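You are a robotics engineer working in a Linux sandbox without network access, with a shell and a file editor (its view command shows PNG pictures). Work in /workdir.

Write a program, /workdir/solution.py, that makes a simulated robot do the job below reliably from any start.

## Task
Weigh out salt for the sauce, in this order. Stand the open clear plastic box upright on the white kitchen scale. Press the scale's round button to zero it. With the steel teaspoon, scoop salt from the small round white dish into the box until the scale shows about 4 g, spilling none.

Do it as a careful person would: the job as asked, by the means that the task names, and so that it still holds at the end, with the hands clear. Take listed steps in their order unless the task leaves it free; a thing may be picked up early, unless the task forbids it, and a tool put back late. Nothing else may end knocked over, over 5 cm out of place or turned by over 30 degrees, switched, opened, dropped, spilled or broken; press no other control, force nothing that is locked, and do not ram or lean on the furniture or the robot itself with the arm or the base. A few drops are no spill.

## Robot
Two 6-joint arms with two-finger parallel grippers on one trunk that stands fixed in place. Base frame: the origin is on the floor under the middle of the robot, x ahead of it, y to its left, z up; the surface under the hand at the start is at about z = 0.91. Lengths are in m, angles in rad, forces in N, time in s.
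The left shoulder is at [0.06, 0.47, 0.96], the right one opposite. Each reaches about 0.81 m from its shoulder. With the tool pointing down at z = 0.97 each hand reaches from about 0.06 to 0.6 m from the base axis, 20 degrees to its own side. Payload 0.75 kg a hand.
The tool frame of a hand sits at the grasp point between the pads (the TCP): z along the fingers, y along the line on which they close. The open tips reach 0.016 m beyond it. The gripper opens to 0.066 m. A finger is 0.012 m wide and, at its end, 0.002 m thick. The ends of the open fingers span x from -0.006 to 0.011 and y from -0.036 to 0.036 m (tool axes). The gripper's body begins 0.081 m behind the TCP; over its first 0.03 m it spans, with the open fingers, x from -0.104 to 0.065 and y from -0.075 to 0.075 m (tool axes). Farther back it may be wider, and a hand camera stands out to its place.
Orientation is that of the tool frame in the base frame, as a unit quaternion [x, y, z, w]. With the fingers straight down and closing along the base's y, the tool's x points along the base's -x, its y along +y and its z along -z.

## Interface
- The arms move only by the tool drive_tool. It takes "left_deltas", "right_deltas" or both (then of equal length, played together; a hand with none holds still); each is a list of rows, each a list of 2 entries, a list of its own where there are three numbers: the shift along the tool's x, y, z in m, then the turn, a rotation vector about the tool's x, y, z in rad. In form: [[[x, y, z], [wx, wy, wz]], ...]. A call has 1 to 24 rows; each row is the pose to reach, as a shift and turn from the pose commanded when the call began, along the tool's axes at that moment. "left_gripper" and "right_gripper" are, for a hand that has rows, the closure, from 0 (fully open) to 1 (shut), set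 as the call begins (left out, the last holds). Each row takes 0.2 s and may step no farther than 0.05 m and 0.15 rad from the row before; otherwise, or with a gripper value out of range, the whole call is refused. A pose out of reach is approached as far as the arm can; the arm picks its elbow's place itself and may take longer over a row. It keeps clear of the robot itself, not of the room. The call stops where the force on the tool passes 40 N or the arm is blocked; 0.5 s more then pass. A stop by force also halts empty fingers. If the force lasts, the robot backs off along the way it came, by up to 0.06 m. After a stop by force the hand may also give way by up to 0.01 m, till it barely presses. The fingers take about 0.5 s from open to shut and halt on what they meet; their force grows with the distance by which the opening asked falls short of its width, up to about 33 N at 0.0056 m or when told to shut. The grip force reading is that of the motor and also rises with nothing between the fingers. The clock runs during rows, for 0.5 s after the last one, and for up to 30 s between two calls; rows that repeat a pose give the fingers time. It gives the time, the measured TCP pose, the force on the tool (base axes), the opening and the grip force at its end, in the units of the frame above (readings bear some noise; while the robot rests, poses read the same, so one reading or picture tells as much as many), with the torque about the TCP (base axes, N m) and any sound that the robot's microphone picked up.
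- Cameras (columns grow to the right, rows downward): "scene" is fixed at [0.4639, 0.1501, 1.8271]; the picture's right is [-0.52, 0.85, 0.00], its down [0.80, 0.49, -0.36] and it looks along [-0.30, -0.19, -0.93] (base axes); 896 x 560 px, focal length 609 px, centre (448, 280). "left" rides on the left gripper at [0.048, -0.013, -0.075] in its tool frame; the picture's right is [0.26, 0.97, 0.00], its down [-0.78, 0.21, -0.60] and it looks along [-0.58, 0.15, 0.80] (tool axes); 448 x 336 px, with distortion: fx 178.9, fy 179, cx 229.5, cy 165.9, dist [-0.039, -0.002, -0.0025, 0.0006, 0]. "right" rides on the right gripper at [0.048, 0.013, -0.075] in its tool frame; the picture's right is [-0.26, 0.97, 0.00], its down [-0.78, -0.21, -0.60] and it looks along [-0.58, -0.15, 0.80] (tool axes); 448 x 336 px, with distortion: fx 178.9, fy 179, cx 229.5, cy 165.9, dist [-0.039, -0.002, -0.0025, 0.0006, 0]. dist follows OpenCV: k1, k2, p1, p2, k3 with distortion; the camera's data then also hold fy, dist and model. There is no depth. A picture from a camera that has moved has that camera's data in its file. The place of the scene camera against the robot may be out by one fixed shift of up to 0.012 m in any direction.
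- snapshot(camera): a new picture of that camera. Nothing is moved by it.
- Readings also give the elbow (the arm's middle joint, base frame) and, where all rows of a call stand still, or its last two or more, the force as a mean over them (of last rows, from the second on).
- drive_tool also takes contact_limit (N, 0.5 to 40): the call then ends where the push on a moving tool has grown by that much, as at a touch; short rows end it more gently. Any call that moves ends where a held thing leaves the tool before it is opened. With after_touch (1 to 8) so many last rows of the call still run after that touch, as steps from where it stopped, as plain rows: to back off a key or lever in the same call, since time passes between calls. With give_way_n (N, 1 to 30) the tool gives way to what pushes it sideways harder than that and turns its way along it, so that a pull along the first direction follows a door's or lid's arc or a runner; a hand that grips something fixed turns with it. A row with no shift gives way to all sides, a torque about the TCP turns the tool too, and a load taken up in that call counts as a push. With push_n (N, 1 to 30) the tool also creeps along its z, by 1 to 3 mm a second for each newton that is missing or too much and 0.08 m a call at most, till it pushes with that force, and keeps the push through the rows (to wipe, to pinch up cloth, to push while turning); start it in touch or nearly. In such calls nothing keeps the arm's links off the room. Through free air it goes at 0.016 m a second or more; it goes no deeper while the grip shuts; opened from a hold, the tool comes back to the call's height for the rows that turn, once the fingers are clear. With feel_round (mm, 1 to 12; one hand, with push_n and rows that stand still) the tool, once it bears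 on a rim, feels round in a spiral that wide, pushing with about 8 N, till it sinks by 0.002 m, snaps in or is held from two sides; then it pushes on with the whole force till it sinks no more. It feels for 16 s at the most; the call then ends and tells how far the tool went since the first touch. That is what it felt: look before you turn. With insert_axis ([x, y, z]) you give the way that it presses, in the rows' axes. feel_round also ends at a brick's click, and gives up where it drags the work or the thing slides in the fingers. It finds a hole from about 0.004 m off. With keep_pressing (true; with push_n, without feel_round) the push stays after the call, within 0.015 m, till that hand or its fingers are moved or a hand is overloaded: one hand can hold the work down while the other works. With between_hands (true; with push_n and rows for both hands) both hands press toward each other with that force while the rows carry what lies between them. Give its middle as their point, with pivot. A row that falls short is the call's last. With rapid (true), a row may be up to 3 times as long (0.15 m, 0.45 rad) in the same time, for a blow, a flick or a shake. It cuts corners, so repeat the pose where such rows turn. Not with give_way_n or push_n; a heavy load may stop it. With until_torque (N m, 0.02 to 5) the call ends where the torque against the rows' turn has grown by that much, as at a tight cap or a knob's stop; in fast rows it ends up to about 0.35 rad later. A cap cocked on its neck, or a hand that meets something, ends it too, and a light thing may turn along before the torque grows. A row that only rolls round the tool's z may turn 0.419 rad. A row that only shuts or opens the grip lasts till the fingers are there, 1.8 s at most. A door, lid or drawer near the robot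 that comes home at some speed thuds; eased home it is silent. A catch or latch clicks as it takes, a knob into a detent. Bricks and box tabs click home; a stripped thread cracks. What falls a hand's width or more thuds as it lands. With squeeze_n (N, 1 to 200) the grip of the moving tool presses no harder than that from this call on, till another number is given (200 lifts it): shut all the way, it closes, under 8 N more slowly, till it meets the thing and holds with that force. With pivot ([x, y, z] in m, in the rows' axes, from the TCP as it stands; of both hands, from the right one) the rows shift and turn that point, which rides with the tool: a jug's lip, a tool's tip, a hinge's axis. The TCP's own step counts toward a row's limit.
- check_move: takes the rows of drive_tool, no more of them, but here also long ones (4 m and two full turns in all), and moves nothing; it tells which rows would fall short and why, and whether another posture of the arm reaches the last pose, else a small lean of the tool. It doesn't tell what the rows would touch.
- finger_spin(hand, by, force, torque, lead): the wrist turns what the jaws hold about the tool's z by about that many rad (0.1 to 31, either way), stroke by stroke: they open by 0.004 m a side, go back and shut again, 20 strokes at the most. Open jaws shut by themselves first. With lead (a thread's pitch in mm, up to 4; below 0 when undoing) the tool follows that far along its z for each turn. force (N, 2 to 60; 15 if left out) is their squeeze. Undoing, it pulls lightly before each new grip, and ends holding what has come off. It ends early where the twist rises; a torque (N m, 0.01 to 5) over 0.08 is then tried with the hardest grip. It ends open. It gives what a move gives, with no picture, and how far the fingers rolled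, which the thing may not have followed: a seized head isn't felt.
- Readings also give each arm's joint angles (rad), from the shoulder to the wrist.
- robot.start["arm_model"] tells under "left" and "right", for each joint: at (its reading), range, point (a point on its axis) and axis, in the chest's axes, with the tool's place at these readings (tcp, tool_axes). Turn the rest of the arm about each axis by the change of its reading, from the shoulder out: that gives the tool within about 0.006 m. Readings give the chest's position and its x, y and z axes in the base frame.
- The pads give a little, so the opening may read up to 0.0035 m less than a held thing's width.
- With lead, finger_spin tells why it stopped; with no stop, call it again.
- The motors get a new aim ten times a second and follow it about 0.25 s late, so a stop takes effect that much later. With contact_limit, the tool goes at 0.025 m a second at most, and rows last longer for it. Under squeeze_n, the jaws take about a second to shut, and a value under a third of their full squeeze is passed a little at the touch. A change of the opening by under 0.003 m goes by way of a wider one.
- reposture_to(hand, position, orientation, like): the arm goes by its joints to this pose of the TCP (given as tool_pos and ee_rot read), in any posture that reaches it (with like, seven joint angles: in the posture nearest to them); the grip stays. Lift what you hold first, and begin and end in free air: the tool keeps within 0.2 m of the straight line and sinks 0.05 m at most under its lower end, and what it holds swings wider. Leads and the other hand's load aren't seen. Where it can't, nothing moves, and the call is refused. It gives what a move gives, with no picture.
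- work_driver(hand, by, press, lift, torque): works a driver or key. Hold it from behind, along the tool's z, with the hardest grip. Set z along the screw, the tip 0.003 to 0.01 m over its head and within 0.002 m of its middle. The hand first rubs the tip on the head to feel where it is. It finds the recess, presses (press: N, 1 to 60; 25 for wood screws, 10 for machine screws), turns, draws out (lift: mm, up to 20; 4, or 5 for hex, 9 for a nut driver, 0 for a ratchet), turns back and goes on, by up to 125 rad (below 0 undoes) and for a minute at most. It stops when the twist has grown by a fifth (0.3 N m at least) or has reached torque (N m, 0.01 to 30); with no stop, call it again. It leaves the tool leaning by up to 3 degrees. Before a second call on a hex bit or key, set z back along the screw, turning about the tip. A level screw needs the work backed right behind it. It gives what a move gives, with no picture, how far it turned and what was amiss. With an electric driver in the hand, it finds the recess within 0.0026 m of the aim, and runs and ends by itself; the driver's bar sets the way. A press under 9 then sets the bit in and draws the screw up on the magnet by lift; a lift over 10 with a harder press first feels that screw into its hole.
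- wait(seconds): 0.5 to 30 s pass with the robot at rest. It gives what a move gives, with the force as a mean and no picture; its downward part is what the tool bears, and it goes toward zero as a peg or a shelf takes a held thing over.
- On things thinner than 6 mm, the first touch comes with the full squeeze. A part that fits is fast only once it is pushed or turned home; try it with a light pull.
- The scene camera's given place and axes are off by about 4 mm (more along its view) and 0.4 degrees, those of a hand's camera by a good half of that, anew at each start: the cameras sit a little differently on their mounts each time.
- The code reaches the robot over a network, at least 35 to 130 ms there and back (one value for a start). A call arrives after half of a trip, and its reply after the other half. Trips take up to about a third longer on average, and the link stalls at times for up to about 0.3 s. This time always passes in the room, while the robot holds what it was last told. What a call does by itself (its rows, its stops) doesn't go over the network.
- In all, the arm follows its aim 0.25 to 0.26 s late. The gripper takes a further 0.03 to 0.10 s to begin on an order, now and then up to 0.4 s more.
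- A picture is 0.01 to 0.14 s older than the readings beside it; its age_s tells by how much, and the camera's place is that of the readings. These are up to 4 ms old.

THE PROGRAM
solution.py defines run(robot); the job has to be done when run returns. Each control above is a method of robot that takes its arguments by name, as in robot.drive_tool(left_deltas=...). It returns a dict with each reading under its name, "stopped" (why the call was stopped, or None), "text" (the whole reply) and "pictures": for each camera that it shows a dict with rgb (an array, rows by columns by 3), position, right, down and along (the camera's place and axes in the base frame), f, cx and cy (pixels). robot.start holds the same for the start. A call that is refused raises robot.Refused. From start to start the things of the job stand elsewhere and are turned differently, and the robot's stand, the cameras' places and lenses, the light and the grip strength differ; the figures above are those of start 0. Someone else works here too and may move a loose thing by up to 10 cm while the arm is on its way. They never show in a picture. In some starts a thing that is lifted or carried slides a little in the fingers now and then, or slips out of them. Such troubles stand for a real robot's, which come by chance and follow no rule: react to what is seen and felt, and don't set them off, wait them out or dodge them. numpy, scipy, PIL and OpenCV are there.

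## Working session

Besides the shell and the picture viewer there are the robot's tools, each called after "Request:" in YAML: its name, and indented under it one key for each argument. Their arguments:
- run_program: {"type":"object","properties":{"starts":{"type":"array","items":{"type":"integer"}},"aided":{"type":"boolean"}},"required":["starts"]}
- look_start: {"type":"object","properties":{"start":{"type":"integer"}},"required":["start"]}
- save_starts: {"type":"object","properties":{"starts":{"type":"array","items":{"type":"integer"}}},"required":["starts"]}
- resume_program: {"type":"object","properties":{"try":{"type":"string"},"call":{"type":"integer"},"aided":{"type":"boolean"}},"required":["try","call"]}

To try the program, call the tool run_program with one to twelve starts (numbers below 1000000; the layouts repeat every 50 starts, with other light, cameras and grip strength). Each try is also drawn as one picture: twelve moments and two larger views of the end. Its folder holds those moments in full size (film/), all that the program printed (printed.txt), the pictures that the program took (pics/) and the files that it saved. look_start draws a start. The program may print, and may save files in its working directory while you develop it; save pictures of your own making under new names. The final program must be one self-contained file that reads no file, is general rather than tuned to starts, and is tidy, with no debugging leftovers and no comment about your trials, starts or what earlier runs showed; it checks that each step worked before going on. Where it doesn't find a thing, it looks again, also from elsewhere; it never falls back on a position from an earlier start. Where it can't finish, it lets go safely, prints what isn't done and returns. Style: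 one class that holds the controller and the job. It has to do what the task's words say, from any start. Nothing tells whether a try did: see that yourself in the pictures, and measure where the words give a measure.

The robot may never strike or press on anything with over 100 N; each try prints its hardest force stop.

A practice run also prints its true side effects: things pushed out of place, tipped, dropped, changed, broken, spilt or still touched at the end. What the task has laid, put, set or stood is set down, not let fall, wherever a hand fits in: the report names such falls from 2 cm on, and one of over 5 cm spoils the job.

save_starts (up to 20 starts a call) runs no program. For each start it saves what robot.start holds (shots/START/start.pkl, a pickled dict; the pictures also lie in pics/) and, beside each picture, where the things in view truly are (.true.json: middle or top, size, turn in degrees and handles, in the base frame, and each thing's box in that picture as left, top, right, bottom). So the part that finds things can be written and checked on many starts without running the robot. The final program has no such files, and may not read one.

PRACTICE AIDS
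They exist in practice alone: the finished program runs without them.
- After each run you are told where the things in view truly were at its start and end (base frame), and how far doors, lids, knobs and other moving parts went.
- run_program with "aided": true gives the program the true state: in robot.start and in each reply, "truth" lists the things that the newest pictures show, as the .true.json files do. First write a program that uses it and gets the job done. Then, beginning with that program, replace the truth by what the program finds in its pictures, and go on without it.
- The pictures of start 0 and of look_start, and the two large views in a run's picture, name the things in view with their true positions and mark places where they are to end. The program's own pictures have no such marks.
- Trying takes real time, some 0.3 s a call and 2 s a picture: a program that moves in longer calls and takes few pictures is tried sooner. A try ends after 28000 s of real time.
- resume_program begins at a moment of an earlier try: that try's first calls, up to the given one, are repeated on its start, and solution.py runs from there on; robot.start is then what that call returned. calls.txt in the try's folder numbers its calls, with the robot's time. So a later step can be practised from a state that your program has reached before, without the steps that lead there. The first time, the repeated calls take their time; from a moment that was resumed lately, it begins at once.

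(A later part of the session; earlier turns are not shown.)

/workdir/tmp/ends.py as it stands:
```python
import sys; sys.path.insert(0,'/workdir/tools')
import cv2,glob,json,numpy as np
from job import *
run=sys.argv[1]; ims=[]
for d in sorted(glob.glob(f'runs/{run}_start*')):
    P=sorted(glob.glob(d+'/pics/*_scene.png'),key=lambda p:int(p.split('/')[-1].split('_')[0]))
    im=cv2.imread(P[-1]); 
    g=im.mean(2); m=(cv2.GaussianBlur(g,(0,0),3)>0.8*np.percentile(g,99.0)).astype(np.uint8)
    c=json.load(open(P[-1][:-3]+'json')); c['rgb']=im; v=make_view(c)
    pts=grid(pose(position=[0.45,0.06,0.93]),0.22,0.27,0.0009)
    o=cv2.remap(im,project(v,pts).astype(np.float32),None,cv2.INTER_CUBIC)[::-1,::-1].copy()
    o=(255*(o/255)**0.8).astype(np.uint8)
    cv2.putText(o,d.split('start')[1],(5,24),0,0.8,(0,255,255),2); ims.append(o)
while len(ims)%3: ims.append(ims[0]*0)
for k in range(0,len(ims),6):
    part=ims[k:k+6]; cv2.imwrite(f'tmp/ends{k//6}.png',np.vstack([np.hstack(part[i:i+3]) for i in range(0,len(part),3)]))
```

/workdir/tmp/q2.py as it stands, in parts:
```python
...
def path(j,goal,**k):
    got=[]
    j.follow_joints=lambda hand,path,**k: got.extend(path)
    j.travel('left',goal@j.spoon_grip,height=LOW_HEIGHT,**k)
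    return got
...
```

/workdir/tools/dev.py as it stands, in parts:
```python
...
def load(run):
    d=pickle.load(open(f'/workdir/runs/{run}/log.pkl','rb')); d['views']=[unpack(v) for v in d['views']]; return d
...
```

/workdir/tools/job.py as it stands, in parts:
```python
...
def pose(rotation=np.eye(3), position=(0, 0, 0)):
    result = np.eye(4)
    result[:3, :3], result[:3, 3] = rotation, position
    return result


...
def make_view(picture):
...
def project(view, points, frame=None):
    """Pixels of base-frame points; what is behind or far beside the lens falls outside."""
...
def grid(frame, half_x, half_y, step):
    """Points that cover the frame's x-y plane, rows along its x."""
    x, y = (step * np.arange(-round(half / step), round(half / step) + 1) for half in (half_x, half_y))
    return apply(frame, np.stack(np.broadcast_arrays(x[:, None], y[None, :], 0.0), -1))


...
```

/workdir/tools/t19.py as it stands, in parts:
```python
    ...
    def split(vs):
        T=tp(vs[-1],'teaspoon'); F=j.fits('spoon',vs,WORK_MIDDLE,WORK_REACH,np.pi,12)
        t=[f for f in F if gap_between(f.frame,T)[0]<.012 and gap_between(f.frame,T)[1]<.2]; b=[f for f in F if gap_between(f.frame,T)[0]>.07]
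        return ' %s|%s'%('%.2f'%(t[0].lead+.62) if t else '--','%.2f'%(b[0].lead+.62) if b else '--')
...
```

View /workdir/tmp/a.png

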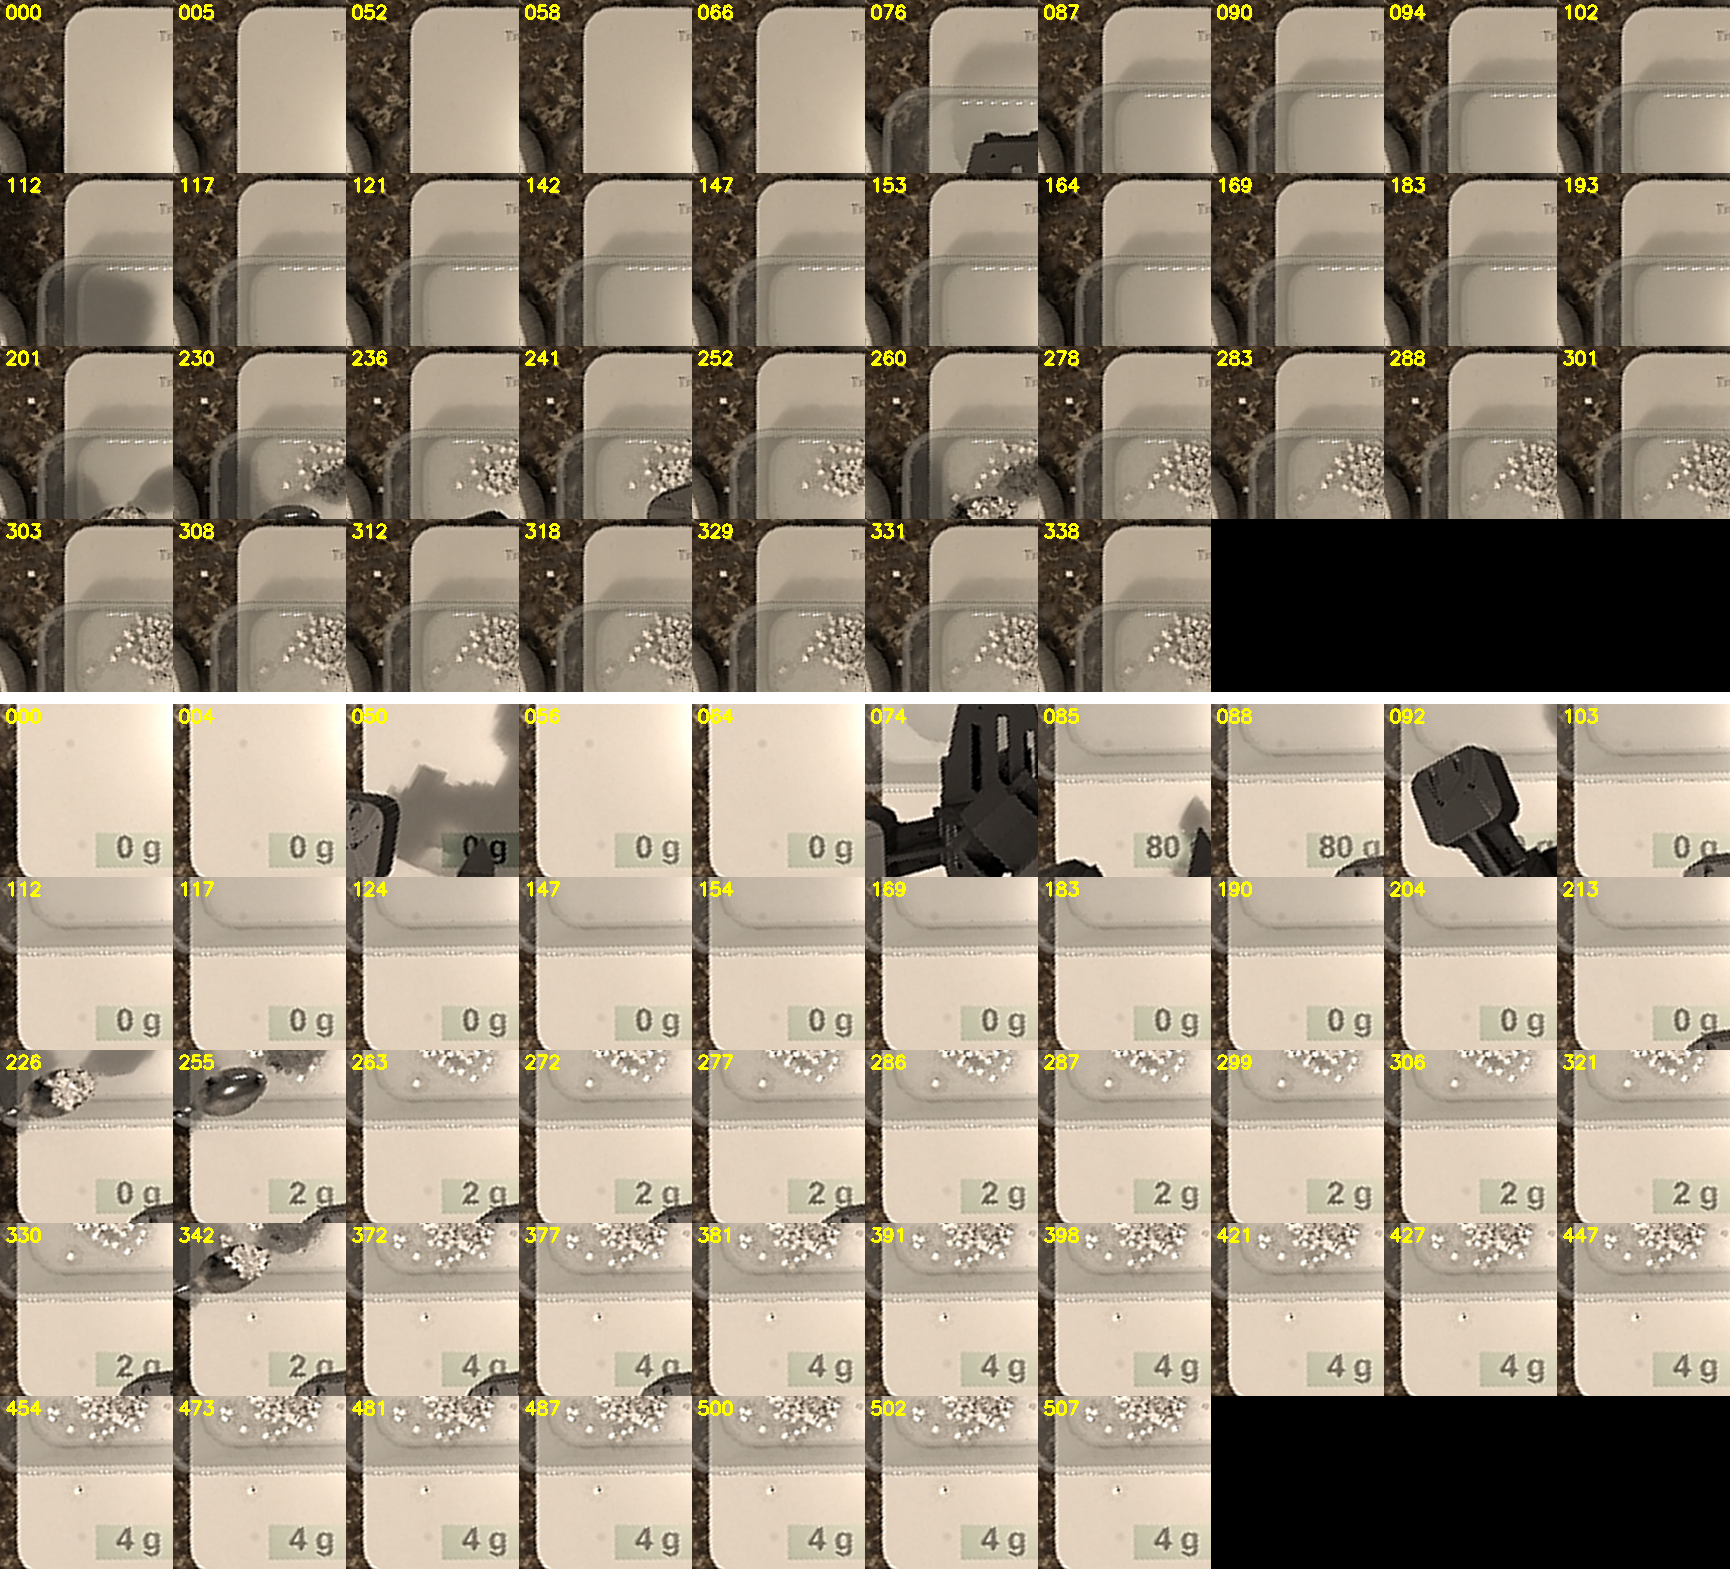

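View /workdir/tmp/c.png

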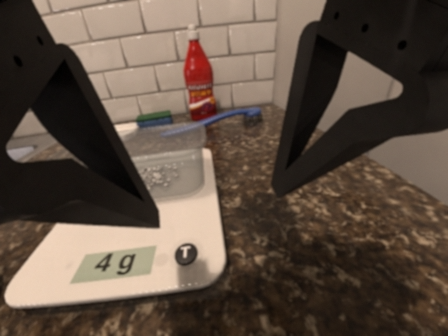

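Request:
run_program:
  starts: [2011,2012,2013,2014,2015,2016,2017,2018,2019,47,48,49]
  aided: false

```text
start 2011: the program ran to its end; ended at 455 s after 228 calls; force stops 0; side effects: none; picture: runs/035_start2011/film.png
truly, at the start (base frame, m): food box middle [0.301, -0.232, 0.94], turned 37.0 degrees; kitchen scale pan top [0.418, -0.03, 0.928], turned -90.0 degrees; kitchen scale tare button middle [0.314, -0.085, 0.929], slid to -0.0 (shut 0.0, open 0.002); teaspoon middle [0.316, 0.216, 0.917], turned 106.0 degrees; salt dish middle [0.447, 0.135, 0.933], turned -89.0 degrees; kitchen scale middle [0.4, -0.03, 0.919], turned -90.0 degrees; top sink unit drawer middle [0.475, -0.08, 0.788], slid to 0.0 (shut 0.0, open 0.475); dish brush middle [0.648, -0.13, 0.93], turned -85.0 degrees
truly, at the end (base frame, m): food box middle [0.416, -0.03, 0.958], turned 92.0 degrees; kitchen scale pan top [0.418, -0.03, 0.928], turned -90.0 degrees; kitchen scale tare button middle [0.314, -0.085, 0.929], slid to -0.0 (shut 0.0, open 0.002); teaspoon middle [0.322, 0.197, 0.917], turned 106.0 degrees; salt dish middle [0.446, 0.136, 0.933], turned -89.0 degrees
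truly, parts that move: kitchen scale tare button slides from 0 (shut) to 2 (open) mm: -0 at the start, -0 to 1.4 on the way, -0 at the end; top sink unit drawer slides from 0 (shut) to 475 (open) mm: 0 at the start, 0 to 0 on the way, 0 at the end; tap lever turns from 0 (shut) to 40 (open) degrees: 0 at the start, 0 to 0 on the way, 0 at the end; tap spout turns from 0 (shut) to 60 (open) degrees: 0 at the start, 0 to 0 on the way, 0 at the end; second sink unit drawer slides from 0 (shut) to 475 (open) mm: 0 at the start, 0 to 0 on the way, 0 at the end
The scale shows 4 g.

start 2012: the program ran to its end; ended at 571 s after 306 calls; force stops 0; side effects: none; picture: runs/035_start2012/film.png
truly, at the start (base frame, m): food box middle [0.396, -0.24, 0.94], turned 81.0 degrees; kitchen scale pan top [0.418, -0.03, 0.928], turned -90.0 degrees; kitchen scale tare button middle [0.314, -0.085, 0.929], slid to -0.0 (shut 0.0, open 0.002); teaspoon middle [0.386, 0.245, 0.917], turned -32.0 degrees; salt dish middle [0.464, 0.126, 0.933], turned 80.0 degrees; kitchen scale middle [0.4, -0.03, 0.919], turned -90.0 degrees; top sink unit drawer middle [0.475, -0.08, 0.788], slid to 0.0 (shut 0.0, open 0.475); dish brush middle [0.648, -0.13, 0.93], turned -85.0 degrees
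truly, at the end (base frame, m): food box middle [0.416, -0.032, 0.958], turned 90.0 degrees; kitchen scale pan top [0.418, -0.03, 0.928], turned -90.0 degrees; kitchen scale tare button middle [0.314, -0.085, 0.929], slid to -0.0 (shut 0.0, open 0.002); teaspoon middle [0.388, 0.245, 0.917], turned -32.0 degrees; salt dish middle [0.464, 0.126, 0.933], turned 80.0 degrees; tap spout middle [0.7, 0.575, 1.182], turned to 0.0 degrees (shut 0.0, open 60.0)
truly, parts that move: kitchen scale tare button slides from 0 (shut) to 2 (open) mm: -0 at the start, -0 to 1.1 on the way, -0 at the end; top sink unit drawer slides from 0 (shut) to 475 (open) mm: 0 at the start, 0 to 0 on the way, 0 at the end; tap spout turns from 0 (shut) to 60 (open) degrees: 0 at the start, 0 to 0 on the way, 0 at the end; tap lever turns from 0 (shut) to 40 (open) degrees: 0 at the start, 0 to 0 on the way, 0 at the end
Trying again: the box was moved
The scale shows 4 g.

start 2013: the program ran to its end; ended at 501 s after 275 calls; force stops 0; side effects: none; picture: runs/035_start2013/film.png
truly, at the start (base frame, m): food box middle [0.329, -0.303, 0.94], turned 133.0 degrees; kitchen scale pan top [0.418, -0.08, 0.928], turned -90.0 degrees; kitchen scale tare button middle [0.314, -0.135, 0.929], slid to -0.0 (shut 0.0, open 0.002); teaspoon middle [0.281, 0.103, 0.917], turned -115.0 degrees; salt dish middle [0.472, 0.09, 0.933], turned 11.0 degrees; kitchen scale middle [0.4, -0.08, 0.919], turned -90.0 degrees; tap spout middle [0.7, 0.525, 1.182], turned to 0.0 degrees (shut 0.0, open 60.0); top sink unit drawer middle [0.475, -0.13, 0.788], slid to 0.0 (shut 0.0, open 0.475); dish brush middle [0.648, -0.18, 0.93], turned -85.0 degrees
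truly, at the end (base frame, m): food box middle [0.417, -0.081, 0.958], turned 91.0 degrees; kitchen scale pan top [0.418, -0.08, 0.928], turned -90.0 degrees; kitchen scale tare button middle [0.314, -0.135, 0.929], slid to -0.0 (shut 0.0, open 0.002); teaspoon middle [0.287, 0.118, 0.917], turned -114.0 degrees; salt dish middle [0.472, 0.09, 0.933], turned 11.0 degrees
truly, parts that move: kitchen scale tare button slides from 0 (shut) to 2 (open) mm: -0 at the start, -0 to 1.4 on the way, -0 at the end; tap spout turns from 0 (shut) to 60 (open) degrees: 0 at the start, 0 to 0 on the way, 0 at the end; top sink unit drawer slides from 0 (shut) to 475 (open) mm: 0 at the start, 0 to 0 on the way, 0 at the end; tap lever turns from 0 (shut) to 40 (open) degrees: 0 at the start, 0 to 0 on the way, 0 at the end
Trying again: the spoon was moved
Trying again: the left arm was stopped: stopped in row 7 (left hand): the held thing left the tool; the commanded pose is now the measured one
Trying again: the spoon was moved
The scale shows 4 g.

start 2014: the program ran to its end; ended at 824 s after 453 calls; force stops 0; side effects: none; picture: runs/035_start2014/film.png
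truly, at the start (base frame, m): food box middle [0.488, -0.283, 0.94], turned 131.0 degrees; kitchen scale pan top [0.418, -0.03, 0.928], turned -90.0 degrees; kitchen scale tare button middle [0.314, -0.085, 0.929], slid to -0.0 (shut 0.0, open 0.002); teaspoon middle [0.432, 0.258, 0.917], turned 13.0 degrees; salt dish middle [0.307, 0.138, 0.933], turned 84.0 degrees; kitchen scale middle [0.4, -0.03, 0.919], turned -90.0 degrees; dish brush middle [0.648, -0.13, 0.93], turned -85.0 degrees; top sink unit drawer middle [0.475, -0.08, 0.788], slid to 0.0 (shut 0.0, open 0.475)
truly, at the end (base frame, m): food box middle [0.418, -0.03, 0.958], turned 90.0 degrees; kitchen scale pan top [0.418, -0.03, 0.928], turned -90.0 degrees; kitchen scale tare button middle [0.314, -0.085, 0.929], slid to -0.0 (shut 0.0, open 0.002); teaspoon middle [0.465, 0.167, 0.917], turned 13.0 degrees; salt dish middle [0.307, 0.138, 0.933], turned 84.0 degrees; tap spout middle [0.7, 0.575, 1.182], turned to 0.0 degrees (shut 0.0, open 60.0)
truly, parts that move: kitchen scale tare button slides from 0 (shut) to 2 (open) mm: -0 at the start, -0 to 1.1 on the way, -0 at the end; top sink unit drawer slides from 0 (shut) to 475 (open) mm: 0 at the start, 0 to 0 on the way, 0 at the end; tap spout turns from 0 (shut) to 60 (open) degrees: 0 at the start, 0 to 0 on the way, 0 at the end; tap lever turns from 0 (shut) to 40 (open) degrees: 0 at the start, 0 to 0 on the way, 0 at the end; second sink unit drawer slides from 0 (shut) to 475 (open) mm: 0 at the start, 0 to 0 on the way, 0 at the end
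Trying again: the spoon was moved
Trying again: the box was moved
Trying again: the spoon has shifted in the fingers
The scale shows 4 g.

start 2015: the program ran to its end; ended at 457 s after 248 calls; force stops 0; side effects: none; picture: runs/035_start2015/film.png
truly, at the start (base frame, m): food box middle [0.4, -0.29, 0.94], turned -130.0 degrees; kitchen scale pan top [0.418, -0.08, 0.928], turned -90.0 degrees; kitchen scale tare button middle [0.314, -0.135, 0.929], slid to -0.0 (shut 0.0, open 0.002); teaspoon middle [0.28, 0.215, 0.917], turned -97.0 degrees; salt dish middle [0.467, 0.075, 0.933], turned -110.0 degrees; kitchen scale middle [0.4, -0.08, 0.919], turned -90.0 degrees; tap spout middle [0.7, 0.525, 1.182], turned to 0.0 degrees (shut 0.0, open 60.0); dish brush middle [0.648, -0.18, 0.93], turned -85.0 degrees; tap lever middle [0.778, 0.465, 0.982], turned to 0.0 degrees (shut 0.0, open 40.0)
truly, at the end (base frame, m): food box middle [0.418, -0.081, 0.958], turned -90.0 degrees; kitchen scale pan top [0.418, -0.08, 0.928], turned -90.0 degrees; kitchen scale tare button middle [0.314, -0.135, 0.929], slid to -0.0 (shut 0.0, open 0.002); teaspoon middle [0.28, 0.216, 0.917], turned -97.0 degrees; salt dish middle [0.467, 0.075, 0.933], turned -110.0 degrees; tap spout middle [0.7, 0.525, 1.182], turned to 0.0 degrees (shut 0.0, open 60.0)
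truly, parts that move: kitchen scale tare button slides from 0 (shut) to 2 (open) mm: -0 at the start, -0 to 1.3 on the way, -0 at the end; tap spout turns from 0 (shut) to 60 (open) degrees: 0 at the start, 0 to 0 on the way, 0 at the end; tap lever turns from 0 (shut) to 40 (open) degrees: 0 at the start, 0 to 0 on the way, 0 at the end; second sink unit drawer slides from 0 (shut) to 475 (open) mm: 0 at the start, 0 to 0 on the way, 0 at the end
Trying again: the spoon was moved
The scale shows 4 g.

start 2016: the program ran to its end; ended at 666 s after 372 calls; force stops 0; side effects: none; picture: runs/035_start2016/film.png
truly, at the start (base frame, m): food box middle [0.437, -0.243, 0.94], turned 158.0 degrees; kitchen scale pan top [0.418, 0.02, 0.928], turned -90.0 degrees; kitchen scale tare button middle [0.314, -0.035, 0.929], slid to -0.0 (shut 0.0, open 0.002); teaspoon middle [0.442, 0.299, 0.917], turned -180.0 degrees; salt dish middle [0.479, 0.213, 0.933], turned -68.0 degrees; kitchen scale middle [0.4, 0.02, 0.919], turned -90.0 degrees; top sink unit drawer middle [0.475, -0.03, 0.788], slid to 0.0 (shut 0.0, open 0.475)
truly, at the end (base frame, m): food box middle [0.419, 0.021, 0.958], turned 91.0 degrees; kitchen scale pan top [0.418, 0.02, 0.928], turned -90.0 degrees; kitchen scale tare button middle [0.314, -0.035, 0.929], slid to -0.0 (shut 0.0, open 0.002); teaspoon middle [0.442, 0.297, 0.917], turned -180.0 degrees; salt dish middle [0.479, 0.213, 0.933], turned -68.0 degrees; tap spout middle [0.7, 0.625, 1.182], turned to 0.0 degrees (shut 0.0, open 60.0)
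truly, parts that move: kitchen scale tare button slides from 0 (shut) to 2 (open) mm: -0 at the start, -0 to 1.4 on the way, -0 at the end; top sink unit drawer slides from 0 (shut) to 475 (open) mm: 0 at the start, 0 to 0 on the way, 0 at the end; tap lever turns from 0 (shut) to 40 (open) degrees: 0 at the start, 0 to 0 on the way, 0 at the end; tap spout turns from 0 (shut) to 60 (open) degrees: 0 at the start, 0 to 0 on the way, 0 at the end
Trying again: the box was moved
The scale shows 4 g.

start 2017: the program ran to its end; ended at 472 s after 239 calls; force stops 0; side effects: none; picture: runs/035_start2017/film.png
truly, at the start (base frame, m): food box middle [0.499, -0.328, 0.94], turned 106.0 degrees; kitchen scale pan top [0.468, -0.08, 0.928], turned -90.0 degrees; kitchen scale tare button middle [0.364, -0.135, 0.929], slid to -0.0 (shut 0.0, open 0.002); teaspoon middle [0.384, 0.118, 0.917], turned 32.0 degrees; salt dish middle [0.568, 0.079, 0.933], turned 64.0 degrees; kitchen scale middle [0.45, -0.08, 0.919], turned -90.0 degrees; top sink unit drawer middle [0.525, -0.13, 0.788], slid to 0.0 (shut 0.0, open 0.475)
truly, at the end (base frame, m): food box middle [0.467, -0.08, 0.958], turned 90.0 degrees; kitchen scale pan top [0.468, -0.08, 0.928], turned -90.0 degrees; kitchen scale tare button middle [0.364, -0.135, 0.929], slid to -0.0 (shut 0.0, open 0.002); teaspoon middle [0.384, 0.117, 0.917], turned 31.0 degrees; salt dish middle [0.568, 0.079, 0.933], turned 64.0 degrees
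truly, parts that move: kitchen scale tare button slides from 0 (shut) to 2 (open) mm: -0 at the start, -0 to 2 on the way, -0 at the end; top sink unit drawer slides from 0 (shut) to 475 (open) mm: 0 at the start, 0 to 0 on the way, 0 at the end; tap spout turns from 0 (shut) to 60 (open) degrees: 0 at the start, 0 to 0 on the way, 0 at the end; tap lever turns from 0 (shut) to 40 (open) degrees: 0 at the start, 0 to 0 on the way, 0 at the end
The scale shows 4 g.

start 2018: the program ran to its end; ended at 497 s after 270 calls; force stops 0; side effects: none; picture: runs/035_start2018/film.png
truly, at the start (base frame, m): food box middle [0.58, -0.207, 0.94], turned -173.0 degrees; kitchen scale pan top [0.518, -0.03, 0.928], turned -90.0 degrees; kitchen scale tare button middle [0.414, -0.085, 0.929], slid to -0.0 (shut 0.0, open 0.002); teaspoon middle [0.399, 0.243, 0.917], turned 165.0 degrees; salt dish middle [0.568, 0.133, 0.933], turned 139.0 degrees; kitchen scale middle [0.5, -0.03, 0.919], turned -90.0 degrees
truly, at the end (base frame, m): food box middle [0.517, -0.029, 0.958], turned -89.0 degrees; kitchen scale pan top [0.518, -0.03, 0.928], turned -90.0 degrees; kitchen scale tare button middle [0.414, -0.085, 0.929], slid to -0.0 (shut 0.0, open 0.002); teaspoon middle [0.397, 0.243, 0.917], turned 166.0 degrees; salt dish middle [0.568, 0.133, 0.933], turned 139.0 degrees
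truly, parts that move: kitchen scale tare button slides from 0 (shut) to 2 (open) mm: -0 at the start, -0 to 0.8 on the way, -0 at the end; top sink unit drawer slides from 0 (shut) to 475 (open) mm: 0 at the start, 0 to 0 on the way, 0 at the end; tap lever turns from 0 (shut) to 40 (open) degrees: 0 at the start, 0 to 0 on the way, 0 at the end
The scale shows 4 g.

start 2019: the program ran to its end; ended at 510 s after 267 calls; force stops 0; side effects: none; picture: runs/035_start2019/film.png
truly, at the start (base frame, m): food box middle [0.367, -0.247, 0.94], turned 119.0 degrees; kitchen scale pan top [0.418, -0.03, 0.928], turned -90.0 degrees; kitchen scale tare button middle [0.314, -0.085, 0.929], slid to -0.0 (shut 0.0, open 0.002); teaspoon middle [0.298, 0.228, 0.917], turned 5.0 degrees; salt dish middle [0.47, 0.126, 0.933], turned -178.0 degrees; kitchen scale middle [0.4, -0.03, 0.919], turned -90.0 degrees; top sink unit drawer middle [0.475, -0.08, 0.788], slid to 0.0 (shut 0.0, open 0.475); dish brush middle [0.648, -0.13, 0.93], turned -85.0 degrees
truly, at the end (base frame, m): food box middle [0.416, -0.029, 0.958], turned 89.0 degrees; kitchen scale pan top [0.418, -0.03, 0.928], turned -90.0 degrees; kitchen scale tare button middle [0.314, -0.085, 0.929], slid to -0.0 (shut 0.0, open 0.002); teaspoon middle [0.298, 0.228, 0.917], turned 5.0 degrees; salt dish middle [0.47, 0.126, 0.933], turned -178.0 degrees
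truly, parts that move: kitchen scale tare button slides from 0 (shut) to 2 (open) mm: -0 at the start, -0 to 1.1 on the way, -0 at the end; top sink unit drawer slides from 0 (shut) to 475 (open) mm: 0 at the start, 0 to 0 on the way, 0 at the end; tap lever turns from 0 (shut) to 40 (open) degrees: 0 at the start, 0 to 0 on the way, 0 at the end; tap spout turns from 0 (shut) to 60 (open) degrees: 0 at the start, 0 to 0 on the way, 0 at the end
The scale shows 4 g.

start 47: the program ran to its end; ended at 585 s after 337 calls; force stops 0; side effects: none; picture: runs/035_start47/film.png
truly, at the start (base frame, m): food box middle [0.288, -0.276, 0.94], turned 119.0 degrees; kitchen scale pan top [0.418, -0.08, 0.928], turned -90.0 degrees; kitchen scale tare button middle [0.314, -0.135, 0.929], slid to -0.0 (shut 0.0, open 0.002); teaspoon middle [0.416, 0.21, 0.917], turned 33.0 degrees; salt dish middle [0.381, 0.071, 0.933], turned 174.0 degrees; kitchen scale middle [0.4, -0.08, 0.919], turned -90.0 degrees; top sink unit drawer middle [0.475, -0.13, 0.788], slid to 0.0 (shut 0.0, open 0.475); dish brush middle [0.648, -0.18, 0.93], turned -85.0 degrees
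truly, at the end (base frame, m): food box middle [0.418, -0.079, 0.958], turned 90.0 degrees; kitchen scale pan top [0.418, -0.08, 0.928], turned -90.0 degrees; kitchen scale tare button middle [0.314, -0.135, 0.929], slid to -0.0 (shut 0.0, open 0.002); teaspoon middle [0.416, 0.212, 0.917], turned 33.0 degrees; salt dish middle [0.381, 0.071, 0.933], turned 174.0 degrees; tap spout middle [0.7, 0.525, 1.182], turned to 0.0 degrees (shut 0.0, open 60.0)
truly, parts that move: kitchen scale tare button slides from 0 (shut) to 2 (open) mm: -0 at the start, -0 to 0.9 on the way, -0 at the end; top sink unit drawer slides from 0 (shut) to 475 (open) mm: 0 at the start, 0 to 0 on the way, 0 at the end; tap spout turns from 0 (shut) to 60 (open) degrees: 0 at the start, 0 to 0 on the way, 0 at the end; tap lever turns from 0 (shut) to 40 (open) degrees: 0 at the start, 0 to 0 on the way, 0 at the end
The scale shows 4 g.

start 48: the program ran to its end; ended at 704 s after 403 calls; force stops 0; side effects: none; picture: runs/035_start48/film.png
truly, at the start (base frame, m): food box middle [0.542, -0.227, 0.94], turned 78.0 degrees; kitchen scale pan top [0.468, 0.02, 0.928], turned -90.0 degrees; kitchen scale tare button middle [0.364, -0.035, 0.929], slid to -0.0 (shut 0.0, open 0.002); teaspoon middle [0.563, 0.27, 0.917], turned 79.0 degrees; salt dish middle [0.437, 0.289, 0.933], turned 67.0 degrees; kitchen scale middle [0.45, 0.02, 0.919], turned -90.0 degrees; top sink unit drawer middle [0.525, -0.03, 0.788], slid to 0.0 (shut 0.0, open 0.475)
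truly, at the end (base frame, m): food box middle [0.47, 0.021, 0.958], turned 91.0 degrees; kitchen scale pan top [0.468, 0.02, 0.928], turned -90.0 degrees; kitchen scale tare button middle [0.364, -0.035, 0.929], slid to -0.0 (shut 0.0, open 0.002); teaspoon middle [0.563, 0.27, 0.917], turned 79.0 degrees; salt dish middle [0.437, 0.289, 0.933], turned 67.0 degrees
truly, parts that move: kitchen scale tare button slides from 0 (shut) to 2 (open) mm: -0 at the start, -0 to 1.3 on the way, -0 at the end; top sink unit drawer slides from 0 (shut) to 475 (open) mm: 0 at the start, 0 to 0 on the way, 0 at the end; second sink unit drawer slides from 0 (shut) to 475 (open) mm: 0 at the start, 0 to 0 on the way, 0 at the end; tap lever turns from 0 (shut) to 40 (open) degrees: 0 at the start, 0 to 0 on the way, 0 at the end; tap spout turns from 0 (shut) to 60 (open) degrees: 0 at the start, 0 to 0 on the way, 0 at the end
The scale shows 4 g.

start 49: the program ran to its end; ended at 615 s after 351 calls; force stops 0; side effects: none; picture: runs/035_start49/film.png
truly, at the start (base frame, m): food box middle [0.463, -0.302, 0.94], turned 100.0 degrees; kitchen scale pan top [0.418, -0.08, 0.928], turned -90.0 degrees; kitchen scale tare button middle [0.314, -0.135, 0.929], slid to -0.0 (shut 0.0, open 0.002); teaspoon middle [0.494, 0.199, 0.917], turned -13.0 degrees; salt dish middle [0.458, 0.083, 0.933], turned 67.0 degrees; kitchen scale middle [0.4, -0.08, 0.919], turned -90.0 degrees; top sink unit drawer middle [0.475, -0.13, 0.788], slid to 0.0 (shut 0.0, open 0.475); dish brush middle [0.648, -0.18, 0.93], turned -85.0 degrees
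truly, at the end (base frame, m): food box middle [0.417, -0.081, 0.958], turned 90.0 degrees; kitchen scale pan top [0.418, -0.08, 0.928], turned -90.0 degrees; kitchen scale tare button middle [0.314, -0.135, 0.929], slid to -0.0 (shut 0.0, open 0.002); teaspoon middle [0.493, 0.198, 0.917], turned -13.0 degrees; salt dish middle [0.458, 0.083, 0.933], turned 67.0 degrees
truly, parts that move: kitchen scale tare button slides from 0 (shut) to 2 (open) mm: -0 at the start, -0 to 1.7 on the way, -0 at the end; top sink unit drawer slides from 0 (shut) to 475 (open) mm: 0 at the start, 0 to 0 on the way, 0 at the end; tap spout turns from 0 (shut) to 60 (open) degrees: 0 at the start, 0 to 0 on the way, 0 at the end; tap lever turns from 0 (shut) to 40 (open) degrees: 0 at the start, 0 to 0 on the way, 0 at the end
The scale shows 4 g.
```

```bash
cd /workdir; md5sum solution.py runs/034_start2000/solution.py runs/035_start49/solution.py; python3 tmp/ends.py 035; python3 - <<'E'
import cv2,glob,json,numpy as np,sys
sys.path.insert(0,'/workdir/tools')
from job import *
rows=[]
for run in ('034_start2004','034_start2009','035_start2014'):
    P=sorted(glob.glob('runs/'+run+'/pics/*_scene.png'),key=lambda p:int(p.split('/')[-1].split('_')[0]))
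    ims=[]
    for p in P[8:17]+P[-1:]:
        im=cv2.imread(p); c=json.load(open(p[:-3]+'json')); c['rgb']=im; v=make_view(c)
        pts=grid(pose(position=[0.39,0.19,0.92]),0.17,0.15,0.0017)
        o=cv2.remap(im,project(v,pts).astype(np.float32),None,cv2.INTER_AREA)[::-1,::-1].copy()
        o=(255*(o/255)**0.7).astype(np.uint8)
        cv2.putText(o,run[-4:]+':'+p.split('/')[-1].split('_')[0],(5,18),0,0.55,(0,255,255),2); ims.append(o)
    rows.append(np.hstack(ims))
cv2.imwrite('tmp/a.png',np.vstack(rows))
E
for d in runs/034_start* runs/035_start*; do echo "${d##*start} out=$(grep -c 'left the tool' $d/printed.txt) empty=$(grep -c "between the fingers" $d/printed.txt) shifted=$(grep -c shifted $d/printed.txt)"; done | grep -v "out=0 empty=0 shifted=0"
```

```text
655d095a70612e7b4cbace4eae889173  solution.py
655d095a70612e7b4cbace4eae889173  runs/034_start2000/solution.py
655d095a70612e7b4cbace4eae889173  runs/035_start49/solution.py
2001 out=0 empty=0 shifted=1
2002 out=1 empty=0 shifted=0
2003 out=0 empty=1 shifted=1
2006 out=1 empty=1 shifted=0
2008 out=2 empty=2 shifted=1
2013 out=1 empty=0 shifted=0
2014 out=0 empty=0 shifted=1
```

View /workdir/tmp/ends0.png

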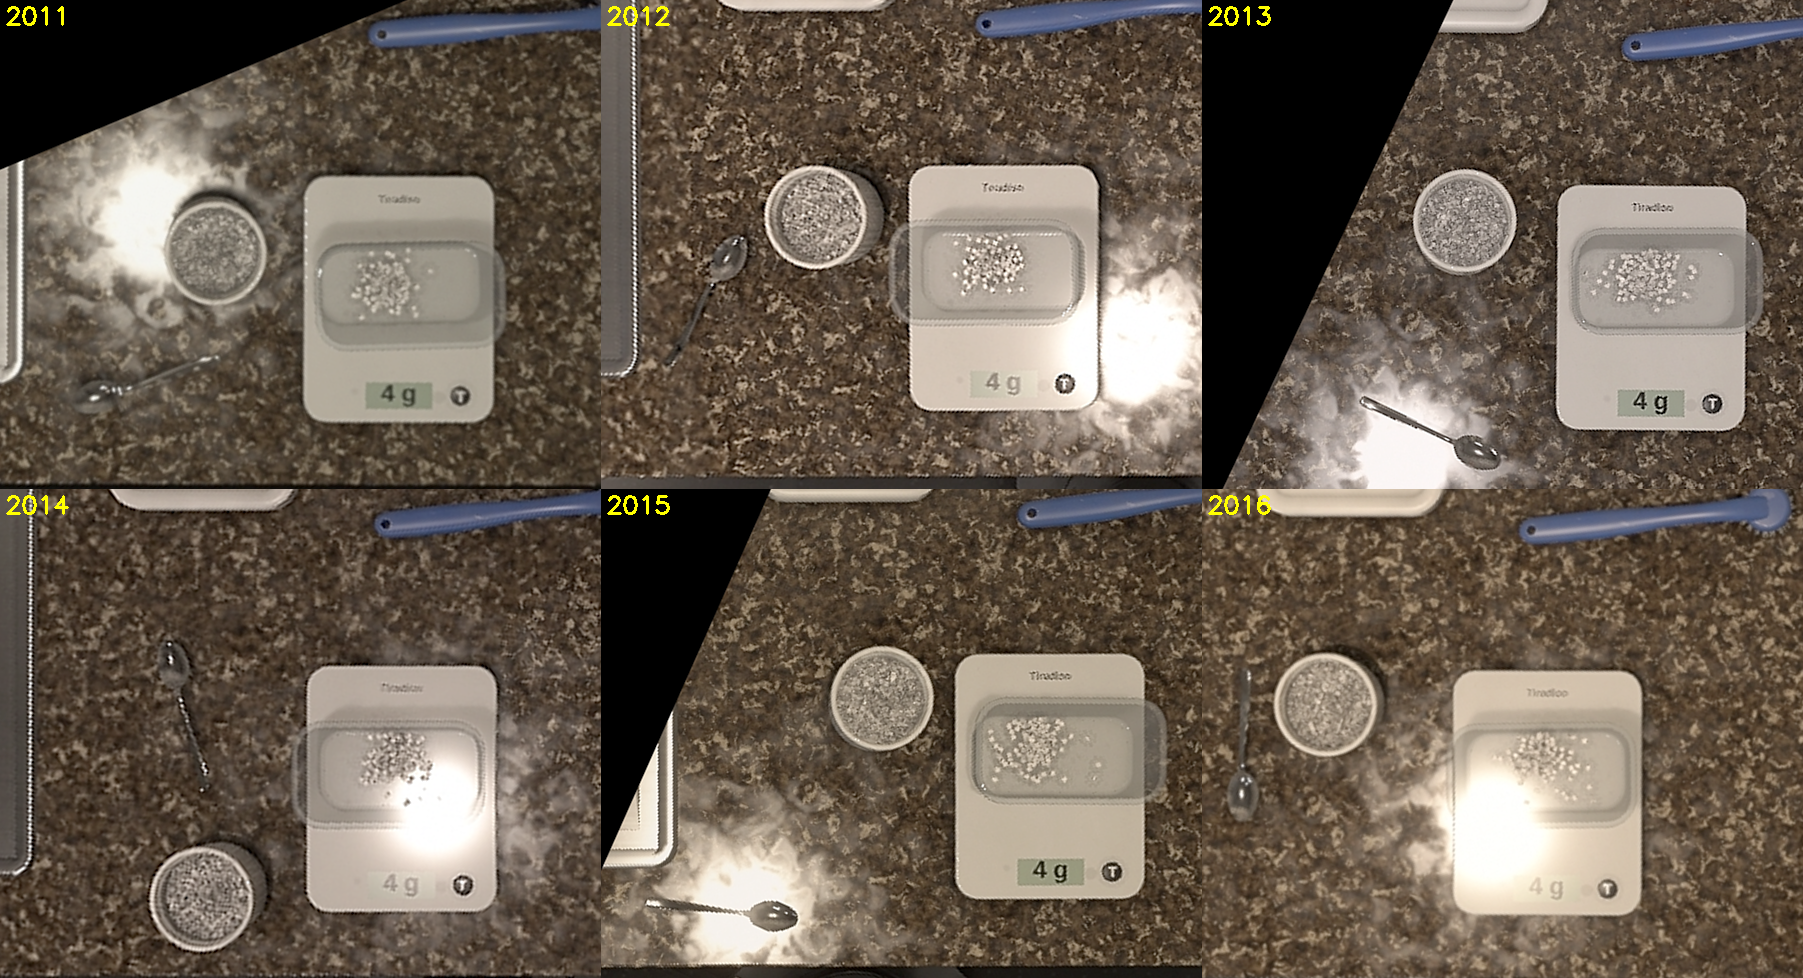

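View /workdir/tmp/ends1.png

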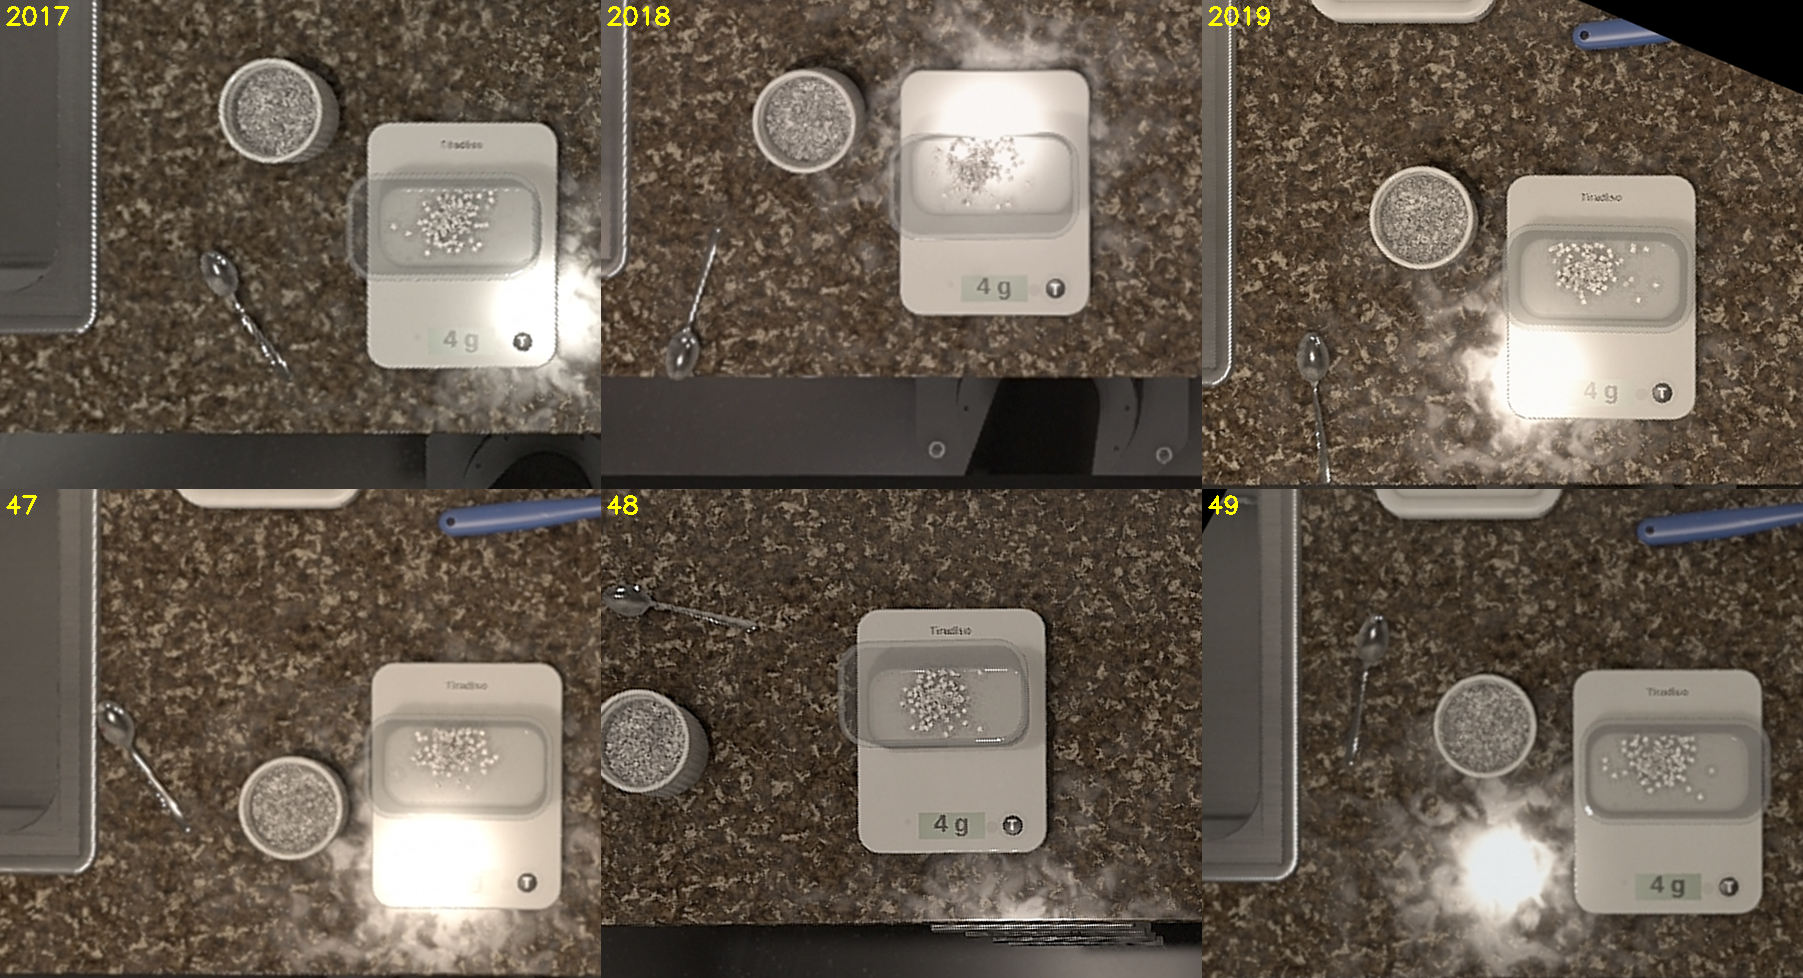

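View /workdir/tmp/a.png

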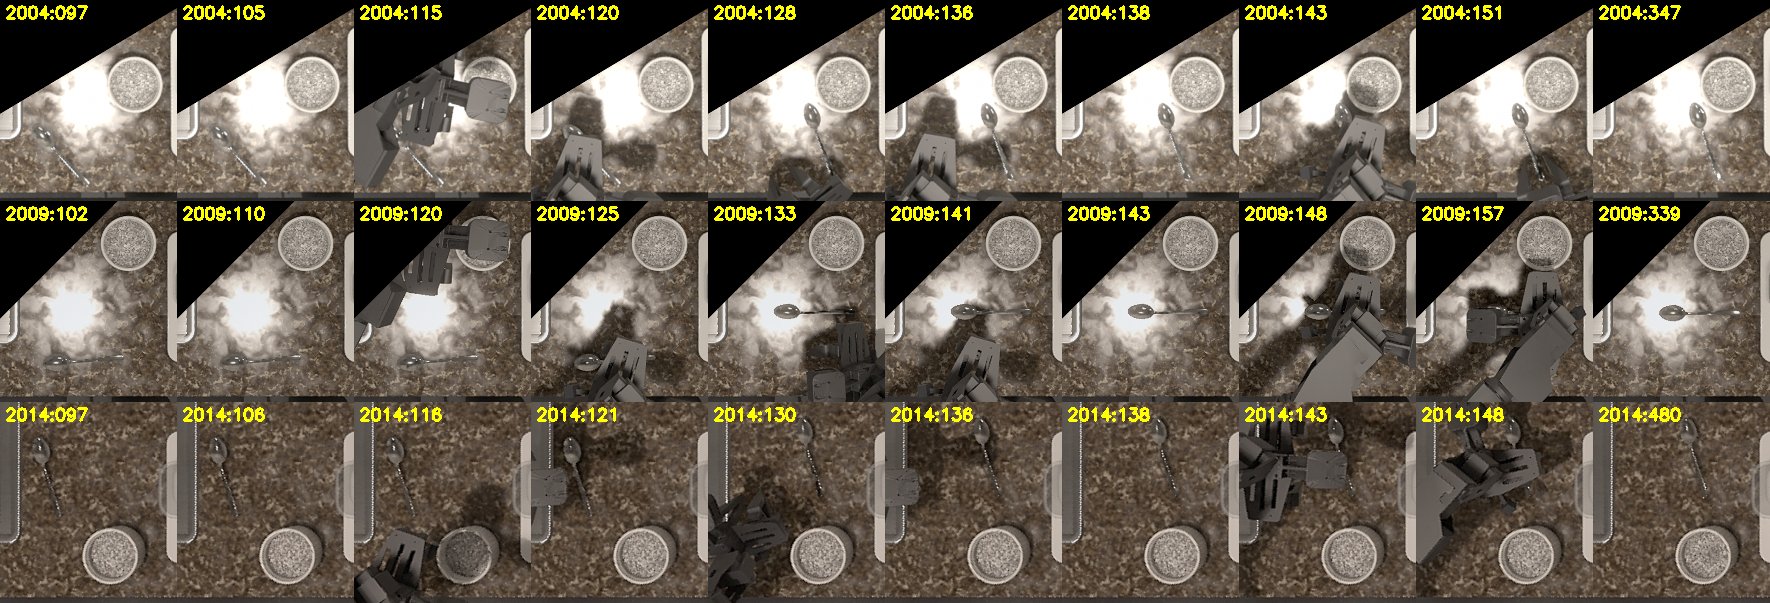

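```bash
cd /workdir; python3 - <<'E'
import cv2,glob
P=sorted(glob.glob('/workdir/runs/035_start47/pics/*_right.png'),key=lambda p:int(p.split('/')[-1].split('_')[0]))
print(P[-1]); cv2.imwrite('/workdir/tmp/c.png',cv2.rotate(cv2.imread(P[-1]),cv2.ROTATE_180))
E
```

```text
/workdir/runs/035_start47/pics/363_right.png
```

View /workdir/tmp/c.png

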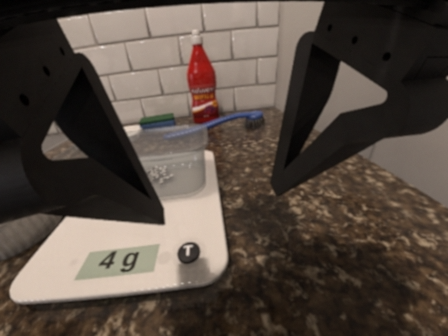

